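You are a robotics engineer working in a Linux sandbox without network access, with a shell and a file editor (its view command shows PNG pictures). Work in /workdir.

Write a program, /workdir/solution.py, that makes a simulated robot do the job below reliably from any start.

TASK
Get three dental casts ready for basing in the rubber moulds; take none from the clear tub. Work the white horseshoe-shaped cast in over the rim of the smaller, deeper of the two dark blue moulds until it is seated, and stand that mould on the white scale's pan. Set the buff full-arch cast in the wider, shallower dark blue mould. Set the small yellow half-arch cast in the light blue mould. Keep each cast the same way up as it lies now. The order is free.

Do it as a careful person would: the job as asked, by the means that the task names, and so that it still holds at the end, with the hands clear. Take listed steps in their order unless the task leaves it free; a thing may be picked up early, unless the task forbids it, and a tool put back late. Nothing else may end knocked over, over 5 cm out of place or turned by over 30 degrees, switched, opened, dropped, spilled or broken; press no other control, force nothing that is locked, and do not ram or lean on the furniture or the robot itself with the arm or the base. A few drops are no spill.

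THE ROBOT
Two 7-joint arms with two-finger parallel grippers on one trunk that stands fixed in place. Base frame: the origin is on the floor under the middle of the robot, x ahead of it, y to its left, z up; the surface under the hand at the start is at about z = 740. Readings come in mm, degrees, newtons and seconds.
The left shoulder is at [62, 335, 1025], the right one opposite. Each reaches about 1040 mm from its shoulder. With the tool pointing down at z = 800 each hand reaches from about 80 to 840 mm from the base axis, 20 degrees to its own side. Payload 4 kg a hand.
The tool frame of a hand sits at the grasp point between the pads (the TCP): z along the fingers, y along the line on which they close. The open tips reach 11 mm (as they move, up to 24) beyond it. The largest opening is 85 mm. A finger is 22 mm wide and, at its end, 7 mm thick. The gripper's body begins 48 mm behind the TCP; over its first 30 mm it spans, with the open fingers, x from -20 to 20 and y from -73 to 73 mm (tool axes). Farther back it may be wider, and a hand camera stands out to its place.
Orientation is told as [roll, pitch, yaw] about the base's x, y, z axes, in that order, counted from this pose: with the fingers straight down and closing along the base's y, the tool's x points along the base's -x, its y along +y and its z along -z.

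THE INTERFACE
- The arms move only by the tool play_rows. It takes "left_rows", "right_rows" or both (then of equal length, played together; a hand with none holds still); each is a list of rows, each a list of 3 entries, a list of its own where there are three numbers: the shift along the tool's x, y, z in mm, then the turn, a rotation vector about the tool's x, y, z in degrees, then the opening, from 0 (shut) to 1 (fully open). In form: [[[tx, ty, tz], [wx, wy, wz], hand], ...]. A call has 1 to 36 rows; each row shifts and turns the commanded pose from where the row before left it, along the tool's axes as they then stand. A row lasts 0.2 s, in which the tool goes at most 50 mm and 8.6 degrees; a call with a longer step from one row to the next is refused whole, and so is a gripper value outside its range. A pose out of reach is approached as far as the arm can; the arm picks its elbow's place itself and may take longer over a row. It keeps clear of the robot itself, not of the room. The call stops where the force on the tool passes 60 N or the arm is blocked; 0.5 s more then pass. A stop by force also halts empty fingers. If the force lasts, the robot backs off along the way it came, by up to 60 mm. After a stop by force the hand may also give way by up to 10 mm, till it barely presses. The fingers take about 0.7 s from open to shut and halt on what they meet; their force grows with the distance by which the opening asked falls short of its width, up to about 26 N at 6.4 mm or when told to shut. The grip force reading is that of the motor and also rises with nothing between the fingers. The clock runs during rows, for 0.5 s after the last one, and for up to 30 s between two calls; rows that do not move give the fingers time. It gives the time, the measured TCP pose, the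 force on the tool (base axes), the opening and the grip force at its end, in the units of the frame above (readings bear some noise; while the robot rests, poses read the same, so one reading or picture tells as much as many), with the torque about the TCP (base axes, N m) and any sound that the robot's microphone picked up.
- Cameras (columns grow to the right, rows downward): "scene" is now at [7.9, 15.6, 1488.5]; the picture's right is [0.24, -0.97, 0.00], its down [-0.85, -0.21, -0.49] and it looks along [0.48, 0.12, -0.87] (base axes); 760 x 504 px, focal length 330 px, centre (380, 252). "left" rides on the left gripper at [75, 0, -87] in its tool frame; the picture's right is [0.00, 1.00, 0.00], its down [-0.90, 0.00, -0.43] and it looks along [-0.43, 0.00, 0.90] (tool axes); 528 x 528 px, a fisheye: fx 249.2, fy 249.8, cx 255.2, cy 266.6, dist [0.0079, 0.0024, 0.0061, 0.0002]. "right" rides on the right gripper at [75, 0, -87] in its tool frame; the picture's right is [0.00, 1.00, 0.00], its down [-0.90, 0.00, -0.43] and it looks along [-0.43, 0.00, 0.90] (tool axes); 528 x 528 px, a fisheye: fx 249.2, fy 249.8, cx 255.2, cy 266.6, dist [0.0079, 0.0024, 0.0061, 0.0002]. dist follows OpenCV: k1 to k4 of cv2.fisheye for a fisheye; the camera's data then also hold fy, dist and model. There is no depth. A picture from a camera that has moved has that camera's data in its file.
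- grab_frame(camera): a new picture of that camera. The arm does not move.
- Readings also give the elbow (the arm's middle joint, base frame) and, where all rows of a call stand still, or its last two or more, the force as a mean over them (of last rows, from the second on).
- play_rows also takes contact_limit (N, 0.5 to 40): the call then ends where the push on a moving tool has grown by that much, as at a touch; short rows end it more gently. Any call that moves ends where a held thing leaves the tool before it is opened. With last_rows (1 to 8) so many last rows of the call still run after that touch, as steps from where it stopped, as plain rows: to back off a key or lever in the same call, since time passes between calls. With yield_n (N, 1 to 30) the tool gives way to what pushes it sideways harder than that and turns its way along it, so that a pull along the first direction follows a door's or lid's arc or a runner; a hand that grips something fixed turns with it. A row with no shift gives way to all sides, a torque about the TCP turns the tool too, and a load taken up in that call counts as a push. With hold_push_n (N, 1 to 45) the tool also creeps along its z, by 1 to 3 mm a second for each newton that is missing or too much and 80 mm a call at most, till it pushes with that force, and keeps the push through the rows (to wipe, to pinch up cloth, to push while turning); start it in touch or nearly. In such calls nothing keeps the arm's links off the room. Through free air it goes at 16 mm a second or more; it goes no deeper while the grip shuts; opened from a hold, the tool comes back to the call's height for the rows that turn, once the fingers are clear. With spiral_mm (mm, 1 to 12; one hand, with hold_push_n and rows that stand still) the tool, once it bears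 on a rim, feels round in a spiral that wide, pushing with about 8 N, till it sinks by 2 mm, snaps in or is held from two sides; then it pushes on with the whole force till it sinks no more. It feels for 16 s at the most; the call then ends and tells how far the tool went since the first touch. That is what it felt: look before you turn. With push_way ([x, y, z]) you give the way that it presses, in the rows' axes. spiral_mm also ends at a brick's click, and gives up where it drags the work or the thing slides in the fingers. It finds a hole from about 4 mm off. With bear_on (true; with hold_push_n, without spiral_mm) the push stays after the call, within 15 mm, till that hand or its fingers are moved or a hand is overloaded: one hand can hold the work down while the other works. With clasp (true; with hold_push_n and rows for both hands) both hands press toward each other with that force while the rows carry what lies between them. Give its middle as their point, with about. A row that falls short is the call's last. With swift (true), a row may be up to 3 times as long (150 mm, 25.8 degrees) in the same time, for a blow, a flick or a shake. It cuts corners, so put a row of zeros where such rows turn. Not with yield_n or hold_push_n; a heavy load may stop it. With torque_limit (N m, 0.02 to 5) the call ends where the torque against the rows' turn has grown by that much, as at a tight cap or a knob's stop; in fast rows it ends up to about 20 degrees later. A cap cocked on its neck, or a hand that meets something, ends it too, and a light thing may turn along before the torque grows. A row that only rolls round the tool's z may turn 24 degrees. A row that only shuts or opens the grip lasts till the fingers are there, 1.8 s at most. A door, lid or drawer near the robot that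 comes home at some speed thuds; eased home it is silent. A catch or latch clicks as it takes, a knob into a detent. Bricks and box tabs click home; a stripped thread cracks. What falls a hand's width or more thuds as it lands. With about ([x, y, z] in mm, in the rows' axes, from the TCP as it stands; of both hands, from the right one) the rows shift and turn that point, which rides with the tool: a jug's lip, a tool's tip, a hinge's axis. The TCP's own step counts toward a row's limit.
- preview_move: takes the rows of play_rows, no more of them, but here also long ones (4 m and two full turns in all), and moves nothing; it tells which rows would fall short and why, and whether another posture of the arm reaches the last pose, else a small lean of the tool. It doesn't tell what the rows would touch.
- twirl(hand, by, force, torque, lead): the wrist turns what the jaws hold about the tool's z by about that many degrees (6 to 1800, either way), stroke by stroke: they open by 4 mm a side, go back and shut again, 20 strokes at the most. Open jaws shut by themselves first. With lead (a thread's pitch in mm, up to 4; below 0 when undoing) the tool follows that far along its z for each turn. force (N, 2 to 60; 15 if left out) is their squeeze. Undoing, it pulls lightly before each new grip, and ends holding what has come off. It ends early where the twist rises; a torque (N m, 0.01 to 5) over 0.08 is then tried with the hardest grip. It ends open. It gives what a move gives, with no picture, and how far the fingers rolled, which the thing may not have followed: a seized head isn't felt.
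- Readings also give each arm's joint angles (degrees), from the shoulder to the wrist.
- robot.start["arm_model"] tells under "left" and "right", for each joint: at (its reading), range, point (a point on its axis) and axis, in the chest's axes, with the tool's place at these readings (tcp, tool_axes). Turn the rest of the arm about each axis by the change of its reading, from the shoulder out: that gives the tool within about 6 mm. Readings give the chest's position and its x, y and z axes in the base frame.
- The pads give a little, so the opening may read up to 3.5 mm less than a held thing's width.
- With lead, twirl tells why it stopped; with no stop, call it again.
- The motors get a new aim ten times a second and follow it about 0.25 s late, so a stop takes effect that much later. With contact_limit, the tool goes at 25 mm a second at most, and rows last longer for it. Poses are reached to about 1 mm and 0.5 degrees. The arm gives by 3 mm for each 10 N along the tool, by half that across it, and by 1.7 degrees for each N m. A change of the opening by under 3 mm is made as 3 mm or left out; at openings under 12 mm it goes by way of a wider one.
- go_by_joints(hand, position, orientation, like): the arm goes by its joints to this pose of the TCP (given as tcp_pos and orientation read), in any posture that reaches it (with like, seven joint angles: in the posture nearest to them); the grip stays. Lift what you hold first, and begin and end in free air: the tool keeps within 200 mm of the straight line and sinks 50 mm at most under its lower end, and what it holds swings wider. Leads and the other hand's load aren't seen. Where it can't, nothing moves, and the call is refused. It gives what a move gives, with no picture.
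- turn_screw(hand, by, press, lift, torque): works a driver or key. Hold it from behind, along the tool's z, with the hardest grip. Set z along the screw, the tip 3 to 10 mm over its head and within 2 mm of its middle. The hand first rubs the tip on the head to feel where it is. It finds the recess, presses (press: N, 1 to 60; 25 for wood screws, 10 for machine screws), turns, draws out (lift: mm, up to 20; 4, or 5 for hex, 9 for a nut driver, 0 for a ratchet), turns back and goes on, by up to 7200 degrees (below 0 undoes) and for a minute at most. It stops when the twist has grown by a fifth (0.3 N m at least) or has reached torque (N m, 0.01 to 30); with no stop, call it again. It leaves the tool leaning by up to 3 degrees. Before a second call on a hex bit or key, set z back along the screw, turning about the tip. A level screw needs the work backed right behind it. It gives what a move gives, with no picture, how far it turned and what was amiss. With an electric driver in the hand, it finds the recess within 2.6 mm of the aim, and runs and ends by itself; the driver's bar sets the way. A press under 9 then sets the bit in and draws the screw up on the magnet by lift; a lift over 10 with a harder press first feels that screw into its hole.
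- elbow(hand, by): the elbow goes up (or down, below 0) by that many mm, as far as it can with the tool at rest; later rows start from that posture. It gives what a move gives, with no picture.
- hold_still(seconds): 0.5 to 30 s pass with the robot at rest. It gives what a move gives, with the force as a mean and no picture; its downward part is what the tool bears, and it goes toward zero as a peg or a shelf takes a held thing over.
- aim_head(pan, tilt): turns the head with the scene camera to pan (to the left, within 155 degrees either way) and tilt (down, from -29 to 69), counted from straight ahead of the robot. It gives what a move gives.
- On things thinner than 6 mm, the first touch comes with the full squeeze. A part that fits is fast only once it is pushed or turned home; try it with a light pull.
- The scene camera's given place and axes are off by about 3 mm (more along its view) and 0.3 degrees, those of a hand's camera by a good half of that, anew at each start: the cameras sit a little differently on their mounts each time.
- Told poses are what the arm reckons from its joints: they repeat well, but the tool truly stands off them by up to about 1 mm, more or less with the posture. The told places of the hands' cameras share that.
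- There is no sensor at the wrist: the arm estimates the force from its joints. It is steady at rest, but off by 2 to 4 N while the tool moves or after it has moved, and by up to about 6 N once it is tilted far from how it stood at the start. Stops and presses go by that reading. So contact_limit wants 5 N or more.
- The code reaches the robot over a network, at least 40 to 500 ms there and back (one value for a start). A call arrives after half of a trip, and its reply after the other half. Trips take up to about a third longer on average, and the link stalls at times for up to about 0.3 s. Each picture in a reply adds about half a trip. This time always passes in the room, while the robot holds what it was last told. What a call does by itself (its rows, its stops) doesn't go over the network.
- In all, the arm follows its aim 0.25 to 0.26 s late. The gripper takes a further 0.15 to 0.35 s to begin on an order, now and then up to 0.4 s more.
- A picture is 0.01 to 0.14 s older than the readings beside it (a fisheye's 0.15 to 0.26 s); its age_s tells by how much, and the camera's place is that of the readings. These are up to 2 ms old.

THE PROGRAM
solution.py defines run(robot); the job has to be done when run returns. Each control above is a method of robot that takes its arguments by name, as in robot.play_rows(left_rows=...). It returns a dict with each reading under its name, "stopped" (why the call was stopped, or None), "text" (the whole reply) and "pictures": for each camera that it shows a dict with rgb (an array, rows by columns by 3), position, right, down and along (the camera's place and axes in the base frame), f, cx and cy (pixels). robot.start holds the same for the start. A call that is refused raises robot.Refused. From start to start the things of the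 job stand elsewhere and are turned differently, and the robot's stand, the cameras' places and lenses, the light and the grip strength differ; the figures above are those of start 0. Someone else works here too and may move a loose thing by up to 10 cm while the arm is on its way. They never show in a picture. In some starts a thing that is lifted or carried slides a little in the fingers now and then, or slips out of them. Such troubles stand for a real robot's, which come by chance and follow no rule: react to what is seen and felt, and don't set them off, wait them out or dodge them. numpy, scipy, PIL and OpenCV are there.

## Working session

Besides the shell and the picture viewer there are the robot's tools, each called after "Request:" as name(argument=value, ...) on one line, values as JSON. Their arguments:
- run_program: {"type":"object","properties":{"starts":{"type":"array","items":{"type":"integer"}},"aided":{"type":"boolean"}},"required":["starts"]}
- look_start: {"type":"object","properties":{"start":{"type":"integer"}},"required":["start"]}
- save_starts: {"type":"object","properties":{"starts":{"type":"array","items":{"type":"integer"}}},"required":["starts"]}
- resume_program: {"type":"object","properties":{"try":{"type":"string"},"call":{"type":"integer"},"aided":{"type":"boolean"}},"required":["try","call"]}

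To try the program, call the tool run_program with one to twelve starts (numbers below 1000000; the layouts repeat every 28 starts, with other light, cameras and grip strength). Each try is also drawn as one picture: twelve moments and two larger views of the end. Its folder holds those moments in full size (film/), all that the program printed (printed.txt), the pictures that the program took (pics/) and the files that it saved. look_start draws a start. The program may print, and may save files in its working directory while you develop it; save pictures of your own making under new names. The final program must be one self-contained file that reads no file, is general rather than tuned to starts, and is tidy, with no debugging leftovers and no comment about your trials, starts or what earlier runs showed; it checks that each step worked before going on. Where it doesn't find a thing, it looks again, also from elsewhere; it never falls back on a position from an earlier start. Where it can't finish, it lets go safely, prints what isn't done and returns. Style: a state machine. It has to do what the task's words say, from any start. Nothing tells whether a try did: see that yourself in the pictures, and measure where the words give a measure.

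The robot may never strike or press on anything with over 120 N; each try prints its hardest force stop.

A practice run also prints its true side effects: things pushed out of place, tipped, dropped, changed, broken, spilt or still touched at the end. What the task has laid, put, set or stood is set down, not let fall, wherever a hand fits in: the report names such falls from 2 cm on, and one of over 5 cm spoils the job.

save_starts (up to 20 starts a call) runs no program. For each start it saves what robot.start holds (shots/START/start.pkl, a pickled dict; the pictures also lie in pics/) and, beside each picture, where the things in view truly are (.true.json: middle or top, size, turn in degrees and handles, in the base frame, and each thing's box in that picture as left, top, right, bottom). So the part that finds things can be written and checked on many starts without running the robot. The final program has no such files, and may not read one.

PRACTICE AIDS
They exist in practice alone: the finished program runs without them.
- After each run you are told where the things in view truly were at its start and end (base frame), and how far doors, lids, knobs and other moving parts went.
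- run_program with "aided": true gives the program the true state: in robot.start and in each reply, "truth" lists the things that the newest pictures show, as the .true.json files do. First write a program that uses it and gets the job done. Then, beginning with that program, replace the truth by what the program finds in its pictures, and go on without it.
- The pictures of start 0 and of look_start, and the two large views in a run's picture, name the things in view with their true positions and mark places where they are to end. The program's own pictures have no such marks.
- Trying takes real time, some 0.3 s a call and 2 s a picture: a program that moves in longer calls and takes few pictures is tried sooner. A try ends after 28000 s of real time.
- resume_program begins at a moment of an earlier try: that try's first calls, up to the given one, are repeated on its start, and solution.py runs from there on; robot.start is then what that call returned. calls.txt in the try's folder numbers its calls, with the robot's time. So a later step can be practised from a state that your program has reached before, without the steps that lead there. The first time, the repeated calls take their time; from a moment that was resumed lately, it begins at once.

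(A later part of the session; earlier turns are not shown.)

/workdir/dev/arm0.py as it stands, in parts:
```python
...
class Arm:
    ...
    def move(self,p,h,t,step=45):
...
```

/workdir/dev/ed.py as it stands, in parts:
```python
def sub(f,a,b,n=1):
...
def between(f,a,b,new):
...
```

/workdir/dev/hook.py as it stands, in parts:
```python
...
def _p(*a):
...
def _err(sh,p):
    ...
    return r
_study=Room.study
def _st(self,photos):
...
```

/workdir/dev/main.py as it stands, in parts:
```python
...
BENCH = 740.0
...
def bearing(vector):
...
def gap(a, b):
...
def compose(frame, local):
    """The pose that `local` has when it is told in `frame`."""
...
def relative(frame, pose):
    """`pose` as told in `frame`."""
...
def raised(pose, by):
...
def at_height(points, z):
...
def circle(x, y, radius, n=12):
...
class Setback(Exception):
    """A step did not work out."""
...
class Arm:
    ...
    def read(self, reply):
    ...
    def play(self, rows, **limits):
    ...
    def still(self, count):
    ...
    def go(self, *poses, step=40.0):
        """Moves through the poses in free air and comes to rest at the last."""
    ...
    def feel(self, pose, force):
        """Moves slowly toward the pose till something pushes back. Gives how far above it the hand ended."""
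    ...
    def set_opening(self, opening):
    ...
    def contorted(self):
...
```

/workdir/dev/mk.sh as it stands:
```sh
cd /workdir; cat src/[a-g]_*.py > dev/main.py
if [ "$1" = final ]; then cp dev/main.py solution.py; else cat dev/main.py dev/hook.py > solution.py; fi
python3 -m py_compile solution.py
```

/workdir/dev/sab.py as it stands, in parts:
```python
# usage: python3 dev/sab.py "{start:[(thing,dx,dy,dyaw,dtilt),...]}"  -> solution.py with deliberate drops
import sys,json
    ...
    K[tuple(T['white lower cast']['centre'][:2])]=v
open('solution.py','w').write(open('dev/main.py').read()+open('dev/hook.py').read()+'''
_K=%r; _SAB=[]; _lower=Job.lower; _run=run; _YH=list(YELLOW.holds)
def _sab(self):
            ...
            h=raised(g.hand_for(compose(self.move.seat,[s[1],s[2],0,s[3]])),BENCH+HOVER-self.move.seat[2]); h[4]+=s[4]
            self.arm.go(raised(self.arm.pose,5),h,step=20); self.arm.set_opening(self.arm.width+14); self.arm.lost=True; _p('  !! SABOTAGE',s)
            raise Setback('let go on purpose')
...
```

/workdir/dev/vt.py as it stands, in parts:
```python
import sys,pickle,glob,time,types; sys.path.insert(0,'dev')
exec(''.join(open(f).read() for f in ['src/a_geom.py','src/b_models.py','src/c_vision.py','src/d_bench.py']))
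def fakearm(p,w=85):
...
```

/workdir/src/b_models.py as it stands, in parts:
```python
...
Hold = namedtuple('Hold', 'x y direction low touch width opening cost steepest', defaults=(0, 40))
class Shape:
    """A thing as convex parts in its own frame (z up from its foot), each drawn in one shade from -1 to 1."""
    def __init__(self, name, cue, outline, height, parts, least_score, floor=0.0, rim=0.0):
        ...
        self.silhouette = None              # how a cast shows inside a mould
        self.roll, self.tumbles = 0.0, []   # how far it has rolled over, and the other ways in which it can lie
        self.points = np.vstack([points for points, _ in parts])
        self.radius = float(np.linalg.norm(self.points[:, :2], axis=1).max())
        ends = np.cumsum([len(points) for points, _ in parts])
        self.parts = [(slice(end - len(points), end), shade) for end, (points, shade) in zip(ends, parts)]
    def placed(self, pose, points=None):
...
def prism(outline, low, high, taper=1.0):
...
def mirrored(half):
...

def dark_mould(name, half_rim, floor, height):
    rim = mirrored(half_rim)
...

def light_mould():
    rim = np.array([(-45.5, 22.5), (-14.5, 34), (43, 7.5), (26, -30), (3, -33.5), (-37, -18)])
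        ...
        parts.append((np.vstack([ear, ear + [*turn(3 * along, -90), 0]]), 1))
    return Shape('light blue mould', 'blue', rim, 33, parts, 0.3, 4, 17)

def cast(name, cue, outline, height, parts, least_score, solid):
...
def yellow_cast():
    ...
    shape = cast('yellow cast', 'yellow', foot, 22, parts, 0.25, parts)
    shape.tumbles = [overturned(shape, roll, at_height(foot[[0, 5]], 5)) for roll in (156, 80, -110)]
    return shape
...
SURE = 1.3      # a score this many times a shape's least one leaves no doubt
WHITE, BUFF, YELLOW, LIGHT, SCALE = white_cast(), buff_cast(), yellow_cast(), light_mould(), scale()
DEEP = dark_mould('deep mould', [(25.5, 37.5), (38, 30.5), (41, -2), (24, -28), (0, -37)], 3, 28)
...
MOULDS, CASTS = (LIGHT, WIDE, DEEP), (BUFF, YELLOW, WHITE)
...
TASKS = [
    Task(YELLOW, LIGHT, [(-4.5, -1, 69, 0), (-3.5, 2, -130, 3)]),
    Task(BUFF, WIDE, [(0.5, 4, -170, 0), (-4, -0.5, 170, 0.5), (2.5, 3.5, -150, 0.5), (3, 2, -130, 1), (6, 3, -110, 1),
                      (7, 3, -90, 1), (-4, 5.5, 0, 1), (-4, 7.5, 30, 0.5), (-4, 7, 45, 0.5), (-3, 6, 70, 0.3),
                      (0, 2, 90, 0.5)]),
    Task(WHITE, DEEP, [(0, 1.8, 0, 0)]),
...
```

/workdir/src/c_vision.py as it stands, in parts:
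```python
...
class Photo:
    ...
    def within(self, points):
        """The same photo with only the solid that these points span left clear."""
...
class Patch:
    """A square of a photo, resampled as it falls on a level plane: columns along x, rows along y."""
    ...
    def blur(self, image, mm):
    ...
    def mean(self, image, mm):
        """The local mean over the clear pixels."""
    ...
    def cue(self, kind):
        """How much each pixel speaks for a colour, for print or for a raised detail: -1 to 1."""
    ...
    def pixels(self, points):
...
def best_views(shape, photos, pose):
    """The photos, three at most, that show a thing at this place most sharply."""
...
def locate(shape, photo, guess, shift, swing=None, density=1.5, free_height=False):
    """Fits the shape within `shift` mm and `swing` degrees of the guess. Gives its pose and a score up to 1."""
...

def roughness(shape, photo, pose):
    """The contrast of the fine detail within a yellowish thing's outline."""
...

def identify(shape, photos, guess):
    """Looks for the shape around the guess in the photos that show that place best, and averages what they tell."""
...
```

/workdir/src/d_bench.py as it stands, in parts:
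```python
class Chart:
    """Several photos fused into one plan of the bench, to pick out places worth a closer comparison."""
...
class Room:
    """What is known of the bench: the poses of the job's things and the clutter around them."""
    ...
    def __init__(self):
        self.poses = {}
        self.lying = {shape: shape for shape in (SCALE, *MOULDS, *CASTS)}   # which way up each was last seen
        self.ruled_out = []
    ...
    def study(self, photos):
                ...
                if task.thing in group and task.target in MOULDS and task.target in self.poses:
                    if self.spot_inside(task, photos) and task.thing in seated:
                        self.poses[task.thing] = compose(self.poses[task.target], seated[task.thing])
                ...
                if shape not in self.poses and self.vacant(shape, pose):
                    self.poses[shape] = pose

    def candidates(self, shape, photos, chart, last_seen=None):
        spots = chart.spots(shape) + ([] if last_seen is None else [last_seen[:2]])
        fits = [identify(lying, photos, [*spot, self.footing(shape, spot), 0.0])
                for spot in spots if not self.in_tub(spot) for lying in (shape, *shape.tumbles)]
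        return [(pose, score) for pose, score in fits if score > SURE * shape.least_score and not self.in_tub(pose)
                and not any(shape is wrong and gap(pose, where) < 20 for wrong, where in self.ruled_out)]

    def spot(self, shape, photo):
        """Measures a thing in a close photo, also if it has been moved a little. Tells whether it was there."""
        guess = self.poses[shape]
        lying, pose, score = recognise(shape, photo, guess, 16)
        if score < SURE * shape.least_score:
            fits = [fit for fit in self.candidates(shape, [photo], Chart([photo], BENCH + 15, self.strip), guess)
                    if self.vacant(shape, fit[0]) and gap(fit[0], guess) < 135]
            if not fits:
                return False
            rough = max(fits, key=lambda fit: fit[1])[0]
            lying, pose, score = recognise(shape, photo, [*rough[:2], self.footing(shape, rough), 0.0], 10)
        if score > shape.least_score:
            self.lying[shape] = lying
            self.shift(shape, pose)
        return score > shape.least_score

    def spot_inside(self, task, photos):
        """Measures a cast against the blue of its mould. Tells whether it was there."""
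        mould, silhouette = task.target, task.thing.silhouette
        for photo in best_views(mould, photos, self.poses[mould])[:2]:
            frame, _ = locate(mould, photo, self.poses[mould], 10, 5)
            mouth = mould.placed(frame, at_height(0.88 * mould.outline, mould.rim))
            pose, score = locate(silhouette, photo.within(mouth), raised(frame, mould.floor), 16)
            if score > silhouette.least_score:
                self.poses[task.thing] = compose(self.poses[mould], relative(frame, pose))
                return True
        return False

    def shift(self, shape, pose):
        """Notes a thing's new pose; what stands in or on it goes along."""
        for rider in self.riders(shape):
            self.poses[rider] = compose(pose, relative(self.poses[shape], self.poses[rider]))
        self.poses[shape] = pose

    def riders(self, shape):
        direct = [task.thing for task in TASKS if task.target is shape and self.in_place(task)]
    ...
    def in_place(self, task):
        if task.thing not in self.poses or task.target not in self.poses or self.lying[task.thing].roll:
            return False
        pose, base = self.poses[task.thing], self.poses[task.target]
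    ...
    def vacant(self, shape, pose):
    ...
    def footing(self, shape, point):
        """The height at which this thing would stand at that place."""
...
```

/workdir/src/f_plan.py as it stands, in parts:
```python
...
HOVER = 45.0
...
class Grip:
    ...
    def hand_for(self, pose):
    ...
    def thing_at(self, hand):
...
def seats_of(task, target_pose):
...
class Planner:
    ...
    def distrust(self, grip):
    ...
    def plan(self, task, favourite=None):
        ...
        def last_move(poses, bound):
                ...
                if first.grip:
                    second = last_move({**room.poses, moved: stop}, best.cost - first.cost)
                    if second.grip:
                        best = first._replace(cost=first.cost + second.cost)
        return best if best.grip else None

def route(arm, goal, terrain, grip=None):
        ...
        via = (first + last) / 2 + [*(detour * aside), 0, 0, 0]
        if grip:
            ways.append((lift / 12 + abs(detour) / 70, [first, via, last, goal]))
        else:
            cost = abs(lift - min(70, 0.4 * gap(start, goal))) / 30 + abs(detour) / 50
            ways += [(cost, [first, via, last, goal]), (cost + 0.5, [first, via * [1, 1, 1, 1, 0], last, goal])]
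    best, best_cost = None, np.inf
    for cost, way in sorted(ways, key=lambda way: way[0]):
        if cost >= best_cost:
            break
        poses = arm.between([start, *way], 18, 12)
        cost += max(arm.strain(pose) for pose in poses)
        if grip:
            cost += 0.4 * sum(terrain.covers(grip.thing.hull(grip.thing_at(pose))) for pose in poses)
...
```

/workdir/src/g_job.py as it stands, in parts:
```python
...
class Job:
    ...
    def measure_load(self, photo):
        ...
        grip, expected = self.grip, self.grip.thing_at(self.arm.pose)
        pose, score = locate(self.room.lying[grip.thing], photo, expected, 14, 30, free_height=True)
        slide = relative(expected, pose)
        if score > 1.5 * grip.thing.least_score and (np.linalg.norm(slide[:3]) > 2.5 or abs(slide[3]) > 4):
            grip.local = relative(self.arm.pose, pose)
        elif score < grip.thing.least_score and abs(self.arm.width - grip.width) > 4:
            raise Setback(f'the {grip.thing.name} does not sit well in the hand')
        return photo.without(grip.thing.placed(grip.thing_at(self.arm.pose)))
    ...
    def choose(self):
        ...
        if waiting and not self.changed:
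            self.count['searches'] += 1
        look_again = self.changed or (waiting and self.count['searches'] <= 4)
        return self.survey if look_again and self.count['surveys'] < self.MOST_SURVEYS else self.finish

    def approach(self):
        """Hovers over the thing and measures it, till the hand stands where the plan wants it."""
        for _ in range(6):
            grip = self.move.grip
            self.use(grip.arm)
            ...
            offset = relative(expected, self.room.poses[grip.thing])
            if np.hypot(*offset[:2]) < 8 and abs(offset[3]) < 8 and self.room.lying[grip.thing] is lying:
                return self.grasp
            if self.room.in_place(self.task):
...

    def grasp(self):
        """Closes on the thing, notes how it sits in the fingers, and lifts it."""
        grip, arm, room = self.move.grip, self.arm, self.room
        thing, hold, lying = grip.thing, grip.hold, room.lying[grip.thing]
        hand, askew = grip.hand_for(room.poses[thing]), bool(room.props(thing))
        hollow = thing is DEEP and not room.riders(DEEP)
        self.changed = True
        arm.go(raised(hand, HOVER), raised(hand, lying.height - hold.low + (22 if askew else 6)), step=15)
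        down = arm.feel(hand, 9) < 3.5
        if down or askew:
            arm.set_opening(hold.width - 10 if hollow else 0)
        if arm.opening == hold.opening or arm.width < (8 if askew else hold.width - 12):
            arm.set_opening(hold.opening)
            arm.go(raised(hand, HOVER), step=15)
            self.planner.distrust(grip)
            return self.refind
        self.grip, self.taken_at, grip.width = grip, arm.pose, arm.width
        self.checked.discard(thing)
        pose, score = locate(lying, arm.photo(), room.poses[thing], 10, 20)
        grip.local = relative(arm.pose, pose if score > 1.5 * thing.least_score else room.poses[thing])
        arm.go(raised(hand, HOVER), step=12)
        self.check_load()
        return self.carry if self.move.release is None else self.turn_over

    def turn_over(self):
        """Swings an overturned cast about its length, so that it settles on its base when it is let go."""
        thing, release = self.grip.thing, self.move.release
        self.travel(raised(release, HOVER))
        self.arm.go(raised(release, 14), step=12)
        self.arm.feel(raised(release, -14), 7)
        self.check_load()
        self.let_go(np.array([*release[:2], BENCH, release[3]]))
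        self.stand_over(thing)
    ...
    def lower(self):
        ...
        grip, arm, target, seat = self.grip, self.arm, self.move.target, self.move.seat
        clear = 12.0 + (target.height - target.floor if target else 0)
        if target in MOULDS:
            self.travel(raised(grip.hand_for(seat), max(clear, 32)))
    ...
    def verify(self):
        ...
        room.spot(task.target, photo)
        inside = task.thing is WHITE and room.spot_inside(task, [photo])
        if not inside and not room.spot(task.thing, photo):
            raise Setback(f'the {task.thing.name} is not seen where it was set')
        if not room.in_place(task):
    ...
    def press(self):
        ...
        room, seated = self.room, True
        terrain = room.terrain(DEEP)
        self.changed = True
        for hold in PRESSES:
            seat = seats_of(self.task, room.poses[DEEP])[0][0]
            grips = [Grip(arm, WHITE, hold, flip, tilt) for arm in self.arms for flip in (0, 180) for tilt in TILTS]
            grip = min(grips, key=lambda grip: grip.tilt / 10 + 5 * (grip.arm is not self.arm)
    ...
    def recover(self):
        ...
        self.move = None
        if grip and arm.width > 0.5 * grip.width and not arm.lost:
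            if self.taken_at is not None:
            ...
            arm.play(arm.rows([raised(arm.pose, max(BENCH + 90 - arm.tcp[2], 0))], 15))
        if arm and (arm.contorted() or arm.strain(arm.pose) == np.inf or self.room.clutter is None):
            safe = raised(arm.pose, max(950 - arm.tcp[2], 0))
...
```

View /workdir/view/a.png

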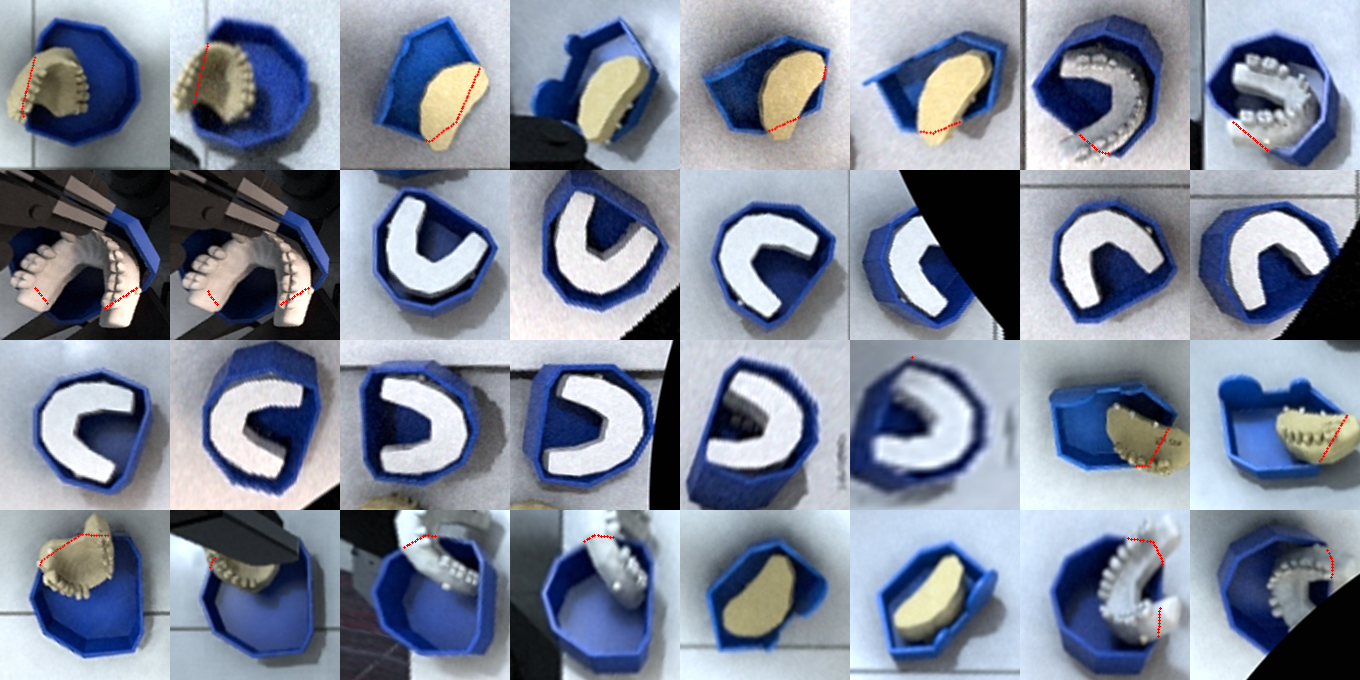

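```bash
cd /workdir && cat dev/ed.py && cat > /tmp/e.py <<'EOF'
exec(open('dev/ed.py').read())
B,C,D,F,G='src/b_models.py','src/c_vision.py','src/d_bench.py','src/f_plan.py','src/g_job.py'
sub(B,"""        self.roll, self.tumbles = 0.0, []   # how far it has rolled over, and the other ways in which it can lie
""","""        self.roll, self.tumbles = 0.0, []   # how far it has rolled over, and the other ways in which it can lie
        self.label = None                   # the two ends of the number written on its upper side
        self.perch = None                   # the stand-in for a cast that leans on this mould's rim
""")
between(B,"def dark_mould(","def light_mould","""def mould(name, outline, height, parts, floor, rim):
    shape = Shape(name, 'blue', outline, height, parts, 0.3, floor, rim)
    disc = circle(0, 0, 32)
    shape.perch = Shape('leaning cast', 'pale', disc, rim + 30, [(prism(disc, 0, rim + 30), 1)], np.inf)
    shape.perch.holds = [Hold(x, 0, direction, rim + 3, rim + 9, 60, 85, cost, 25) for x, direction, cost
                         in ((-3, 90, 0), (-14, 90, 1), (-6, 55, 1.5), (-6, 125, 1.5), (-10, 0, 2))]
    return shape


def dark_mould(name, half_rim, floor, height):
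    rim = mirrored(half_rim)
    return mould(name, rim, height, [(prism(rim, 0, height, 0.925), 1)], floor, height)


""")
sub(B,"    return Shape('light blue mould', 'blue', rim, 33, parts, 0.3, 4, 17)","    return mould('light blue mould', rim, 33, parts, 4, 17)")
sub(B,"""    shape.tumbles = [""","""    shape.label = at_height([(4, 8), (7.5, 21)], 10.5)
    shape.tumbles = [""")
between(C,"def roughness(","def identify",'''def legibility(shape, photo, pose):
    """How dark the fine strokes are at the place where the thing bears its number."""
    ends = shape.placed(pose, shape.label)
    patch = Patch(photo, ends.mean(0), ends[0, 2], 18, 2.0)
    strokes = cv2.morphologyEx(patch.blur(np.log(patch.rgb.mean(2)), 0.45), cv2.MORPH_BLACKHAT, np.ones((9, 9)))
    strip = cv2.line(np.zeros_like(patch.clear), *patch.pixels(ends).round().astype(int).tolist(), 1, 9) * patch.clear
    return float(strokes[strip > 0].mean()) if strip.sum() > 100 else None


def recognise(shape, photo, guess, shift):
    """Fits each way in which the thing can lie, and gives the best with its pose and score."""
    upright = shape, *locate(shape, photo, guess, shift)
    if not shape.tumbles:
        return upright
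    strokes = legibility(shape, photo, upright[1])
    number_in_view = 0.0 if strokes is None else np.clip(7 * (strokes - 0.042), -0.2, 0.12)
    rival = max(((lying, *locate(lying, photo, guess, shift)) for lying in shape.tumbles), key=lambda fit: fit[2])
    return rival if rival[2] > upright[2] + number_in_view else upright


def hidden_rim(mould, photo, guess):
    """Points 2 mm apart along those stretches of a mould's rim that something pale lies over."""
    pose, score = locate(mould, photo, guess, 10, 5)
    corners = 0.98 * mould.outline
    rim = np.vstack([np.linspace(a, b, int(gap(a, b) / 2), False) for a, b in zip(corners, np.roll(corners, -1, 0))])
    patch = Patch(photo, pose, pose[2] + mould.rim, mould.radius + 8, 1.5)
    light = patch.rgb.mean(2)
    pale = (patch.cue('pale') > 0) & (patch.clear > 0) & (light > 0.3 * np.percentile(light, 90))
    columns, rows = patch.pixels(mould.placed(pose, at_height(rim, mould.rim))).round().astype(int).T
    hidden = cv2.erode(pale.astype(np.uint8), np.ones((7, 7)))[rows, columns] > 0
    return rim[hidden & (score > mould.least_score)]


''')
sub(D,"""        self.poses = {}
        for group in""","""        self.poses, self.lying = {}, {shape: shape for shape in self.lying}
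        for group in""")
sub(D,"""                    self.poses[shape] = pose

    def candidates""","""                    self.poses[shape] = pose
            if SCALE in known:      # what is set on the scale may hide its display
                self.poses.setdefault(SCALE, known[SCALE])
        for task in sorted(TASKS, key=lambda task: task.thing not in self.poses):
            if task.thing in CASTS and not self.in_place(task):
                self.spot_leaning(task.thing, photos, self.props(task.thing) if task.thing in self.poses else MOULDS)

    def candidates""")
between(D,"    def spot(self","    def spot_inside",'''    def spot(self, shape, photo):
        """Measures a thing in a close photo, also if it has been moved a little. Tells whether it was there."""
        if shape in CASTS and self.spot_leaning(shape, [photo], self.props(shape)):
            return True
        if shape is WHITE and DEEP in self.props(WHITE) and self.spot_inside(WHITE, DEEP, [photo]):
            return True
        guess = self.poses[shape]
        lying, pose, score = recognise(shape, photo, [*guess[:2], self.footing(shape, guess), 0.0], 16)
        if score < SURE * shape.least_score:
            fits = [fit for fit in self.candidates(shape, [photo], Chart([photo], BENCH + 15, self.strip), guess)
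                    if self.vacant(shape, fit[0]) and gap(fit[0], guess) < 135]
            if not fits:
                return False
            rough = max(fits, key=lambda fit: fit[1])[0]
            lying, pose, score = recognise(shape, photo, [*rough[:2], self.footing(shape, rough), 0.0], 10)
        if score > shape.least_score:
            self.shift(shape, pose, lying)
        return score > shape.least_score

    def spot_leaning(self, cast, photos, bases):
        """Finds a cast that leans on one of these moulds by the rim that it hides. Tells whether it does."""
        taken = [lying for other, lying in self.lying.items() if other is not cast]
        for base in bases:
            if base in MOULDS and base in self.poses and base.perch not in taken:
                for photo in best_views(base, photos, self.poses[base])[:2]:
                    hidden = hidden_rim(base, photo, self.poses[base])
                    if len(hidden) >= 8:
                        middle = hidden.mean(0)
                        self.shift(cast, compose(self.poses[base], [*middle, 0, bearing(middle)]), base.perch)
                        return True
        return False

''')
between(D,"    def spot_inside","    def riders",'''    def spot_inside(self, cast, base, photos):
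        """Measures a cast against the blue of its mould. Tells whether it was there."""
        for photo in best_views(base, photos, self.poses[base])[:2]:
            frame, _ = locate(base, photo, self.poses[base], 10, 5)
            mouth = base.placed(frame, at_height(0.88 * base.outline, base.rim))
            pose, score = locate(cast.silhouette, photo.within(mouth), raised(frame, base.floor), 16)
            if score > cast.silhouette.least_score:
                self.shift(cast, compose(self.poses[base], relative(frame, pose)))
                return True
        return False

    def shift(self, shape, pose, lying=None):
        """Notes a thing's new pose and how it lies; what stands in or on it goes along."""
        for rider in self.riders(shape):
            self.poses[rider] = compose(pose, relative(self.poses[shape], self.poses[rider]))
        self.poses[shape], self.lying[shape] = pose, lying or shape

''')
sub(D,"if self.spot_inside(task, photos) and","if self.spot_inside(task.thing, task.target, photos) and")
sub(D,"""        if task.thing not in self.poses or task.target not in self.poses or self.lying[task.thing].roll:
""","""        if not {task.thing, task.target} <= set(self.poses) or self.lying[task.thing] is not task.thing:
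""")
sub(F,"""                    second = last_move({**room.poses, moved: stop}, best.cost - first.cost)
                    if second.grip:
                        best = first._replace(cost=first.cost + second.cost)
""","""                    second = first._replace(cost=0) if props else last_move({**room.poses, moved: stop},
                                                                            best.cost - first.cost)
                    if second.grip:
                        best = first._replace(cost=first.cost + second.cost)
""")
sub(G,"""        pose, score = locate(self.room.lying[grip.thing], photo, expected, 14, 30, free_height=True)
        slide = relative(expected, pose)
        if score > 1.5 * grip.thing.least_score and (np.linalg.norm(slide[:3]) > 2.5 or abs(slide[3]) > 4):
            grip.local = relative(self.arm.pose, pose)
        elif score < grip.thing.least_score and abs(self.arm.width - grip.width) > 4:
""","""        lying = self.room.lying[grip.thing]
        pose, score = locate(lying, photo, expected, 14, 30, free_height=True)
        slide = relative(expected, pose)
        if score > 1.5 * lying.least_score and (np.linalg.norm(slide[:3]) > 2.5 or abs(slide[3]) > 4):
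            grip.local = relative(self.arm.pose, pose)
        elif score < lying.least_score and abs(self.arm.width - grip.width) > 4 and self.move.target:
""")
sub(G,"""            if np.hypot(*offset[:2]) < 8 and abs(offset[3]) < 8 and self.room.lying[grip.thing] is lying:
""","""            slack = 8 if lying is grip.thing else 16
            if np.hypot(*offset[:2]) < slack and abs(offset[3]) < slack and self.room.lying[grip.thing] is lying:
""")
between(G,"    def grasp(self)","    def turn_over",'''    def grasp(self):
        """Closes on the thing, notes how it sits in the fingers, and lifts it."""
        grip, arm, room = self.move.grip, self.arm, self.room
        thing, hold, lying = grip.thing, grip.hold, room.lying[grip.thing]
        hand, props = grip.hand_for(room.poses[thing]), room.props(thing)
        moulds = [base for base in props if base in MOULDS]
        if lying.roll:
            hand = raised(hand, max(map(grip.fall, moulds), default=0))
        hollow = thing is DEEP and not room.riders(DEEP)
        self.changed = True
        arm.go(raised(hand, HOVER), raised(hand, HOVER - 5 if props else lying.height - hold.low + 6), step=15)
        if arm.feel(hand, 9) < 3.5 or props:
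            arm.set_opening(hold.width - 10 if hollow else 0)
        if arm.opening == hold.opening or arm.width < (6 if props else hold.width - 12):
            arm.set_opening(hold.opening)
            arm.go(raised(hand, HOVER), step=15)
            self.planner.distrust(grip)
            return self.refind
        self.grip, self.taken_at, grip.width = grip, arm.pose, arm.width
        self.checked.discard(thing)
        pose, score = locate(lying, arm.photo(), room.poses[thing], 10, 20)
        grip.local = relative(arm.pose, pose if score > 1.5 * lying.least_score else room.poses[thing])
        arm.go(raised(arm.pose, HOVER), step=12)
        self.check_load()
        for base in moulds:
            photo = arm.photo()
            standing, lifted = (locate(base, photo, raised(room.poses[base], z), 10, 15)[1] for z in (0, HOVER))
            if lifted > max(standing, base.least_score):
                raise Setback(f'the {base.name} comes up with the {thing.name}')
        return self.carry if self.move.release is None else self.turn_over

''')
sub(G,"""        inside = task.thing is WHITE and room.spot_inside(task, [photo])
        if not inside and not room.spot(task.thing, photo):
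""","""        if not room.spot(task.thing, photo):
""")
sub(G,"""            seat = seats_of(self.task, room.poses[DEEP])[0][0]
""","")
sub(G,"""        terrain = room.terrain(DEEP)
""","""        seat = np.array([*seats_of(self.task, room.poses[DEEP])[0][0][:3], room.poses[WHITE][3]])
        terrain = room.terrain(DEEP)
""")
sub(G,"""        clear = 12.0 + (target.height - target.floor if target else 0)
""","""        clear = 12.0 + (target.height - target.floor if target else 10)
""")
between(G,"        if grip and arm.width > 0.5","        if arm and (arm.contorted()","""        if grip:
            arm.play(arm.still(5))
        if grip and arm.width > 2:
            if self.taken_at is not None:
                spot, self.taken_at = self.taken_at, None
                self.travel(raised(spot, HOVER))
            arm.feel(raised(arm.pose, BENCH - 12 - grip.thing_at(arm.pose)[2]), 7)
            self.let_go(grip.thing_at(arm.pose))
        elif arm:
            self.grip = None
            arm.play(arm.rows([raised(arm.pose, max(BENCH + 90 - arm.tcp[2], 0))], 15))
""")
EOF
python3 /tmp/e.py && sh dev/mk.sh && grep -n "mould" src/*.py | grep -v "^src/b_models" | cut -c1-140 | head -40
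```

```text
def sub(f,a,b,n=1):
    s=open(f).read(); assert s.count(a)>=1,(f,a); s=s.replace(a,b) if n==0 else s.replace(a,b,n); open(f,'w').write(s)
def between(f,a,b,new):
    s=open(f).read(); i=s.index(a); j=s.index(b,i) if b else len(s); open(f,'w').write(s[:i]+new+s[j:])
src/a_geom.py:1:"""Sets three dental casts in their rubber moulds and stands the deep mould on the scale.
src/c_vision.py:198:def hidden_rim(mould, photo, guess):
src/c_vision.py:199:    """Points 2 mm apart along those stretches of a mould's rim that something pale lies over."""
src/c_vision.py:200:    pose, score = locate(mould, photo, guess, 10, 5)
src/c_vision.py:201:    corners = 0.98 * mould.outline
src/c_vision.py:203:    patch = Patch(photo, pose, pose[2] + mould.rim, mould.radius + 8, 1.5)
src/c_vision.py:206:    columns, rows = patch.pixels(mould.placed(pose, at_height(rim, mould.rim))).round().astype(int).T
src/c_vision.py:208:    return rim[hidden & (score > mould.least_score)]
src/d_bench.py:163:        """Finds a cast that leans on one of these moulds by the rim that it hides. Tells whether it does."""
src/d_bench.py:176:        """Measures a cast against the blue of its mould. Tells whether it was there."""
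src/d_bench.py:204:        """The moulds, or the scale, that this thing lies partly in or on."""
src/g_job.py:147:        moulds = [base for base in props if base in MOULDS]
src/g_job.py:149:            hand = raised(hand, max(map(grip.fall, moulds), default=0))
src/g_job.py:166:        for base in moulds:
src/g_job.py:215:    def sight(self, mould, over):
src/g_job.py:216:        """Measures the mould from a pose in which the camera sees it past the load."""
src/g_job.py:220:            pose[:2] = self.room.poses[mould][:2] - back * unit(over[3] + swerve)
src/g_job.py:225:        return self.room.spot(mould, self.measure_load(self.arm.photo()))
src/g_job.py:348:            print('Done: the three casts are in their moulds, and the deep mould stands on the scale.')
```

```bash
cd /workdir && cat > /tmp/e.py <<'EOF'
exec(open('dev/ed.py').read())
B,C,D,F,G='src/b_models.py','src/c_vision.py','src/d_bench.py','src/f_plan.py','src/g_job.py'
sub(B,"def mould(name","def rubber_mould(name"); sub(B,"return mould(","return rubber_mould(",0)
sub(G,"""        for _ in range(6):
            grip = self.move.grip""","""        for looks in range(1, 7):
            grip = self.move.grip""")
sub(G,"slack = 8 if lying is grip.thing else 16","slack = 8 if lying is grip.thing else 14 * looks")
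sub(G,"""            self.count['searches'] += 1
""","""            self.count['searches'] += 1
            self.room.ruled_out.clear()
""")
sub('dev/sab.py',"self.arm.lost=True;","self.grip=None;")
sub('dev/hook.py',"_study=Room.study","""_sl=Room.spot_leaning
def _l(self,cast,*a):
    r=_sl(self,cast,*a)
    if r: _p('  !! leaning',cast.name,self.poses[cast],_err(cast,self.poses[cast]))
    return r
Room.spot_leaning=_l
_study=Room.study""")
EOF
python3 /tmp/e.py && sh dev/mk.sh && python3 dev/sab.py "{7:[(YELLOW,0,0,0,70),(WHITE,0,20,0,0)],12:[(YELLOW,24,0,0,0),(WHITE,12,0,35,0)],16:[(YELLOW,0,30,0,0),(BUFF,0,-40,0,0),(WHITE,35,0,0,0)],0:[(BUFF,28,0,0,0),(WHITE,0,-22,0,0)]}"
```

```text
(no output)
```

Request:
run_program(starts=[0,7,12,16], aided=true)

```text
start 0: the program crashed; ended at 142 s after 70 calls; force stops 0; side effects: upper cast is still touched; picture: runs/023_start0/film.png
truly, at the start (base frame, mm): white lower cast middle [528.0, 259.0, 752.0], turned -88.0 degrees; medium base former middle [535.0, 158.0, 754.0], turned 111.0 degrees; kitchen scale pan top [558.0, -200.0, 758.0], turned -90.0 degrees; buff upper cast middle [623.0, 306.0, 754.0], turned -78.0 degrees; large base former middle [735.0, -20.0, 750.0], turned 105.0 degrees; numbered yellow part cast middle [418.0, 309.0, 751.0], turned -46.0 degrees; small base former middle [372.0, 29.0, 756.0], turned 99.0 degrees; blue impression tray middle [601.0, 472.0, 782.0], turned 139.0 degrees; white cast scrap middle [542.0, 456.0, 767.0], turned -66.0 degrees; yellow cast scrap middle [591.0, 495.0, 784.0], turned -157.0 degrees; yellow cast scrap middle [577.0, 446.0, 774.0], turned -121.0 degrees; yellow cast scrap middle [595.0, 424.0, 778.0], turned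 -130.0 degrees; yellow cast scrap middle [572.0, 494.0, 772.0], turned -146.0 degrees; buff cast scrap middle [573.0, 467.0, 765.0], turned -144.0 degrees; clear tub middle [603.0, 466.0, 774.0], turned -147.0 degrees; green putty bite block middle [567.0, 482.0, 754.0], turned -147.0 degrees
truly, at the end (base frame, mm): white lower cast middle [528.0, 259.0, 752.0], turned -88.0 degrees; medium base former middle [535.0, 158.0, 754.0], turned 111.0 degrees; kitchen scale pan top [558.0, -200.0, 758.0], turned -90.0 degrees; buff upper cast middle [731.0, -48.0, 772.0], turned -85.0 degrees; large base former middle [735.0, -21.0, 750.0], turned 105.0 degrees; numbered yellow part cast middle [374.0, 25.0, 755.0], turned 174.0 degrees; small base former middle [371.0, 29.0, 756.0], turned 99.0 degrees; pumice jar middle [740.0, 90.0, 777.0], turned -90.0 degrees; pumice jar lid middle [740.0, 90.0, 811.0], turned -90.0 degrees; kitchen scale middle [540.0, -200.0, 749.0], turned -90.0 degrees; hollow printed model middle [406.0, 393.0, 754.0], turned -90.0 degrees; printed arch model middle [438.0, 512.0, 751.0], turned -90.0 degrees; white cast scrap middle [542.0, 456.0, 767.0], turned -66.0 degrees; collet ring middle [438.0, 644.0, 753.0], turned to 0.0 degrees (shut 0.0, open 60.0); handpiece middle [434.0, 648.0, 753.0], turned 53.0 degrees; separator bottle middle [835.0, 250.0, 805.0], turned -90.0 degrees
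truly, parts that move: collet ring turns from 0 (shut) to 60 (open) degrees: 0 at the start, 0 to 0 on the way, 0 at the end; kitchen scale tare button slides from 0 (shut) to 2 (open) mm: -0 at the start, -0 to -0 on the way, -0 at the end
Setback: let go on purpose
Traceback (most recent call last):
  File "solution.py", line 1557, in run
    _run(robot)
    ~~~~^^^^^^^
  File "solution.py", line 1538, in run
    try: Job(_R(robot)).run()
         ~~~~~~~~~~~~~~~~~~^^
  File "solution.py", line 1133, in run
    state = state()
  File "solution.py", line 1533, in g
    try: return f(self)
                ~^^^^^^
  File "solution.py", line 1268, in grasp
    pose, score = locate(lying, arm.photo(), room.poses[thing], 10, 20)
                  ~~~~~~^^^^^^^^^^^^^^^^^^^^^^^^^^^^^^^^^^^^^^^^^^^^^^^
  File "solution.py", line 1490, in locate
    shape.roll or _p('    see',_S['n'],shape.name,'HAND' if k.get('free_height') else '',p,s,_err(shape,p))
                                                                                             ~~~~^^^^^^^^^
  File "solution.py", line 1472, in _err
    t=_tp(sh)
  File "solution.py", line 1468, in _tp
    sh=[s for s in _TN if s.name==sh.name][0]; t=_T.get(_TN[sh])
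       ~~~~~~~~~~~~~~~~~~~~~~~~~~~~~~~~~~~^^^
IndexError: list index out of range

start 7: the program crashed; ended at 499 s after 231 calls; force stops 0; side effects: work cast tipped; next lower is still touched; picture: runs/023_start7/film.png
truly, at the start (base frame, mm): white lower cast middle [428.0, 223.0, 752.0], turned 145.0 degrees; medium base former middle [539.0, 154.0, 754.0], turned -86.0 degrees; kitchen scale pan top [608.0, -200.0, 758.0], turned -90.0 degrees; buff upper cast middle [643.0, 318.0, 754.0], turned 157.0 degrees; large base former middle [665.0, 29.0, 750.0], turned 152.0 degrees; numbered yellow part cast middle [381.0, 116.0, 751.0], turned -115.0 degrees; small base former middle [479.0, 8.0, 756.0], turned -25.0 degrees; hollow printed model middle [456.0, 393.0, 754.0], turned -90.0 degrees; white cast scrap middle [592.0, 456.0, 767.0], turned -66.0 degrees; kitchen scale tare button middle [504.0, -255.0, 759.0], slid to -0.0 (shut 0.0, open 2.0); yellow cast scrap middle [645.0, 424.0, 778.0], turned -130.0 degrees; yellow cast scrap middle [627.0, 446.0, 774.0], turned -121.0 degrees; printed arch model middle [488.0, 512.0, 751.0], turned -90.0 degrees; kitchen scale middle [590.0, -200.0, 749.0], turned -90.0 degrees; blue impression tray middle [651.0, 472.0, 782.0], turned 139.0 degrees; yellow upper cast middle [635.0, 433.0, 757.0], turned 33.0 degrees
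truly, at the end (base frame, mm): white lower cast middle [555.0, 170.0, 767.0], turned -97.0 degrees; medium base former middle [549.0, 168.0, 754.0], turned -92.0 degrees; kitchen scale pan top [608.0, -200.0, 758.0], turned -90.0 degrees; buff upper cast middle [663.0, 23.0, 758.0], turned -19.0 degrees; large base former middle [665.0, 29.0, 750.0], turned 152.0 degrees; numbered yellow part cast middle [509.0, -17.0, 749.0], turned -129.0 degrees; small base former middle [512.0, -24.0, 756.0], turned -7.0 degrees; pumice jar middle [790.0, 90.0, 777.0], turned -90.0 degrees; pumice jar lid middle [790.0, 90.0, 811.0], turned -90.0 degrees; hollow printed model middle [456.0, 393.0, 754.0], turned -90.0 degrees; yellow cast scrap middle [645.0, 424.0, 778.0], turned -130.0 degrees; yellow upper cast middle [635.0, 433.0, 757.0], turned 33.0 degrees; yellow cast scrap middle [627.0, 446.0, 774.0], turned -121.0 degrees; white cast scrap middle [592.0, 456.0, 767.0], turned -66.0 degrees; buff cast scrap middle [623.0, 467.0, 765.0], turned -144.0 degrees; blue impression tray middle [651.0, 472.0, 782.0], turned 139.0 degrees
truly, parts that move: kitchen scale tare button slides from 0 (shut) to 2 (open) mm: -0 at the start, -0 to -0 on the way, -0 at the end; collet ring turns from 0 (shut) to 60 (open) degrees: 0 at the start, 0 to 0 on the way, 0 at the end
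Setback: let go on purpose
Setback: the left arm was stopped: stopped in row 3 (left hand): the held thing left the tool; the commanded pose is now the measured one
Setback: let go on purpose
Traceback (most recent call last):
  File "solution.py", line 1557, in run
    _run(robot)
    ~~~~^^^^^^^
  File "solution.py", line 1538, in run
    try: Job(_R(robot)).run()
         ~~~~~~~~~~~~~~~~~~^^
  File "solution.py", line 1133, in run
    state = state()
  File "solution.py", line 1533, in g
    try: return f(self)
                ~^^^^^^
  File "solution.py", line 1268, in grasp
    pose, score = locate(lying, arm.photo(), room.poses[thing], 10, 20)
                  ~~~~~~^^^^^^^^^^^^^^^^^^^^^^^^^^^^^^^^^^^^^^^^^^^^^^^
  File "solution.py", line 1490, in locate
    shape.roll or _p('    see',_S['n'],shape.name,'HAND' if k.get('free_height') else '',p,s,_err(shape,p))
                                                                                             ~~~~^^^^^^^^^
  File "solution.py", line 1472, in _err
    t=_tp(sh)
  File "solution.py", line 1468, in _tp
    sh=[s for s in _TN if s.name==sh.name][0]; t=_T.get(_TN[sh])
       ~~~~~~~~~~~~~~~~~~~~~~~~~~~~~~~~~~~^^^
IndexError: list index out of range

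start 12: the program crashed; ended at 789 s after 352 calls; force stops 0; side effects: next lower is still touched; picture: runs/023_start12/film.png
truly, at the start (base frame, mm): white lower cast middle [610.0, 173.0, 752.0], turned -57.0 degrees; medium base former middle [415.0, 121.0, 754.0], turned 38.0 degrees; kitchen scale pan top [608.0, -250.0, 758.0], turned -90.0 degrees; buff upper cast middle [821.0, 383.0, 754.0], turned 77.0 degrees; large base former middle [412.0, -67.0, 750.0], turned -103.0 degrees; numbered yellow part cast middle [667.0, 7.0, 751.0], turned 110.0 degrees; small base former middle [535.0, -66.0, 756.0], turned 135.0 degrees; hollow printed model middle [456.0, 343.0, 754.0], turned -90.0 degrees; kitchen scale tare button middle [504.0, -305.0, 759.0], slid to -0.0 (shut 0.0, open 2.0); kitchen scale middle [590.0, -250.0, 749.0], turned -90.0 degrees; yellow cast scrap middle [645.0, 374.0, 778.0], turned -130.0 degrees; white cast scrap middle [592.0, 406.0, 767.0], turned -66.0 degrees; yellow cast scrap middle [628.0, 395.0, 774.0], turned -121.0 degrees; blue impression tray middle [651.0, 421.0, 782.0], turned 139.0 degrees; yellow upper cast middle [635.0, 383.0, 757.0], turned 33.0 degrees; buff cast scrap middle [623.0, 417.0, 765.0], turned -144.0 degrees
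truly, at the end (base frame, mm): white lower cast middle [399.0, 120.0, 767.0], turned 36.0 degrees; medium base former middle [402.0, 117.0, 754.0], turned 32.0 degrees; kitchen scale pan top [608.0, -250.0, 758.0], turned -90.0 degrees; buff upper cast middle [415.0, -67.0, 758.0], turned -11.0 degrees; large base former middle [412.0, -67.0, 750.0], turned -103.0 degrees; numbered yellow part cast middle [553.0, -56.0, 755.0], turned -147.0 degrees; small base former middle [553.0, -51.0, 756.0], turned 146.0 degrees; hollow printed model middle [456.0, 343.0, 754.0], turned -90.0 degrees; printed arch model middle [488.0, 462.0, 751.0], turned -90.0 degrees; handpiece middle [484.0, 598.0, 753.0], turned 53.0 degrees; collet ring middle [488.0, 594.0, 753.0], turned to 0.0 degrees (shut 0.0, open 60.0); white cast scrap middle [592.0, 406.0, 767.0], turned -66.0 degrees; yellow cast scrap middle [645.0, 374.0, 778.0], turned -130.0 degrees; yellow upper cast middle [635.0, 383.0, 757.0], turned 33.0 degrees; yellow cast scrap middle [628.0, 395.0, 774.0], turned -121.0 degrees; blue impression tray middle [651.0, 421.0, 782.0], turned 139.0 degrees
truly, parts that move: kitchen scale tare button slides from 0 (shut) to 2 (open) mm: -0 at the start, -0 to -0 on the way, -0 at the end; collet ring turns from 0 (shut) to 60 (open) degrees: 0 at the start, 0 to 0 on the way, 0 at the end
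Setback: let go on purpose
Setback: the left arm fell short of its goal
Setback: found no steady way to the next grip
Setback: the right arm was stopped: stopped in row 4 (right hand): the held thing left the tool; the commanded pose is now the measured one
Setback: the left arm was stopped: stopped in row 5 (left hand): the held thing left the tool; the commanded pose is now the measured one
Setback: let go on purpose
Setback: found no steady way to the next grip
Traceback (most recent call last):
  File "solution.py", line 1557, in run
    _run(robot)
    ~~~~^^^^^^^
  File "solution.py", line 1538, in run
    try: Job(_R(robot)).run()
         ~~~~~~~~~~~~~~~~~~^^
  File "solution.py", line 1133, in run
    state = state()
  File "solution.py", line 1533, in g
    try: return f(self)
                ~^^^^^^
  File "solution.py", line 1268, in grasp
    pose, score = locate(lying, arm.photo(), room.poses[thing], 10, 20)
                  ~~~~~~^^^^^^^^^^^^^^^^^^^^^^^^^^^^^^^^^^^^^^^^^^^^^^^
  File "solution.py", line 1490, in locate
    shape.roll or _p('    see',_S['n'],shape.name,'HAND' if k.get('free_height') else '',p,s,_err(shape,p))
                                                                                             ~~~~^^^^^^^^^
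  File "solution.py", line 1472, in _err
    t=_tp(sh)
  File "solution.py", line 1468, in _tp
    sh=[s for s in _TN if s.name==sh.name][0]; t=_T.get(_TN[sh])
       ~~~~~~~~~~~~~~~~~~~~~~~~~~~~~~~~~~~^^^
IndexError: list index out of range

start 16: the program crashed; ended at 122 s after 56 calls; force stops 0; side effects: work cast is still touched; picture: runs/023_start16/film.png
truly, at the start (base frame, mm): white lower cast middle [683.0, 274.0, 752.0], turned -59.0 degrees; medium base former middle [377.0, 283.0, 754.0], turned -88.0 degrees; kitchen scale pan top [608.0, -150.0, 758.0], turned -90.0 degrees; buff upper cast middle [468.0, 280.0, 754.0], turned -15.0 degrees; large base former middle [668.0, 77.0, 750.0], turned -92.0 degrees; numbered yellow part cast middle [450.0, 140.0, 751.0], turned 136.0 degrees; small base former middle [457.0, 4.0, 756.0], turned -164.0 degrees; kitchen scale middle [590.0, -150.0, 749.0], turned -90.0 degrees; kitchen scale tare button middle [504.0, -205.0, 759.0], slid to -0.0 (shut 0.0, open 2.0); hollow printed model middle [456.0, 443.0, 754.0], turned -90.0 degrees; yellow cast scrap middle [645.0, 474.0, 778.0], turned -130.0 degrees; white cast scrap middle [592.0, 506.0, 767.0], turned -66.0 degrees; yellow cast scrap middle [628.0, 495.0, 774.0], turned -121.0 degrees; blue impression tray middle [651.0, 521.0, 782.0], turned 139.0 degrees; yellow upper cast middle [635.0, 483.0, 757.0], turned 33.0 degrees; buff cast scrap middle [624.0, 517.0, 765.0], turned -144.0 degrees
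truly, at the end (base frame, mm): white lower cast middle [683.0, 274.0, 752.0], turned -59.0 degrees; medium base former middle [377.0, 283.0, 754.0], turned -88.0 degrees; kitchen scale pan top [608.0, -150.0, 758.0], turned -90.0 degrees; buff upper cast middle [468.0, 280.0, 754.0], turned -15.0 degrees; large base former middle [668.0, 77.0, 750.0], turned -92.0 degrees; numbered yellow part cast middle [471.0, 11.0, 763.0], turned -38.0 degrees; small base former middle [457.0, 3.0, 756.0], turned -162.0 degrees; kitchen scale middle [590.0, -150.0, 749.0], turned -90.0 degrees; kitchen scale tare button middle [504.0, -205.0, 759.0], slid to -0.0 (shut 0.0, open 2.0); hollow printed model middle [456.0, 443.0, 754.0], turned -90.0 degrees; printed arch model middle [488.0, 562.0, 751.0], turned -90.0 degrees; pumice jar middle [790.0, 140.0, 777.0], turned -90.0 degrees; pumice jar lid middle [790.0, 140.0, 811.0], turned -90.0 degrees; white cast scrap middle [592.0, 506.0, 767.0], turned -66.0 degrees; collet ring middle [488.0, 694.0, 753.0], turned to 0.0 degrees (shut 0.0, open 60.0); handpiece middle [484.0, 698.0, 753.0], turned 53.0 degrees
truly, parts that move: kitchen scale tare button slides from 0 (shut) to 2 (open) mm: -0 at the start, -0 to -0 on the way, -0 at the end; collet ring turns from 0 (shut) to 60 (open) degrees: 0 at the start, 0 to 0 on the way, 0 at the end
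Setback: let go on purpose
Traceback (most recent call last):
  File "solution.py", line 1557, in run
    _run(robot)
    ~~~~^^^^^^^
  File "solution.py", line 1538, in run
    try: Job(_R(robot)).run()
         ~~~~~~~~~~~~~~~~~~^^
  File "solution.py", line 1133, in run
    state = state()
  File "solution.py", line 1533, in g
    try: return f(self)
                ~^^^^^^
  File "solution.py", line 1268, in grasp
    pose, score = locate(lying, arm.photo(), room.poses[thing], 10, 20)
                  ~~~~~~^^^^^^^^^^^^^^^^^^^^^^^^^^^^^^^^^^^^^^^^^^^^^^^
  File "solution.py", line 1490, in locate
    shape.roll or _p('    see',_S['n'],shape.name,'HAND' if k.get('free_height') else '',p,s,_err(shape,p))
                                                                                             ~~~~^^^^^^^^^
  File "solution.py", line 1472, in _err
    t=_tp(sh)
  File "solution.py", line 1468, in _tp
    sh=[s for s in _TN if s.name==sh.name][0]; t=_T.get(_TN[sh])
       ~~~~~~~~~~~~~~~~~~~~~~~~~~~~~~~~~~~^^^
IndexError: list index out of range
```

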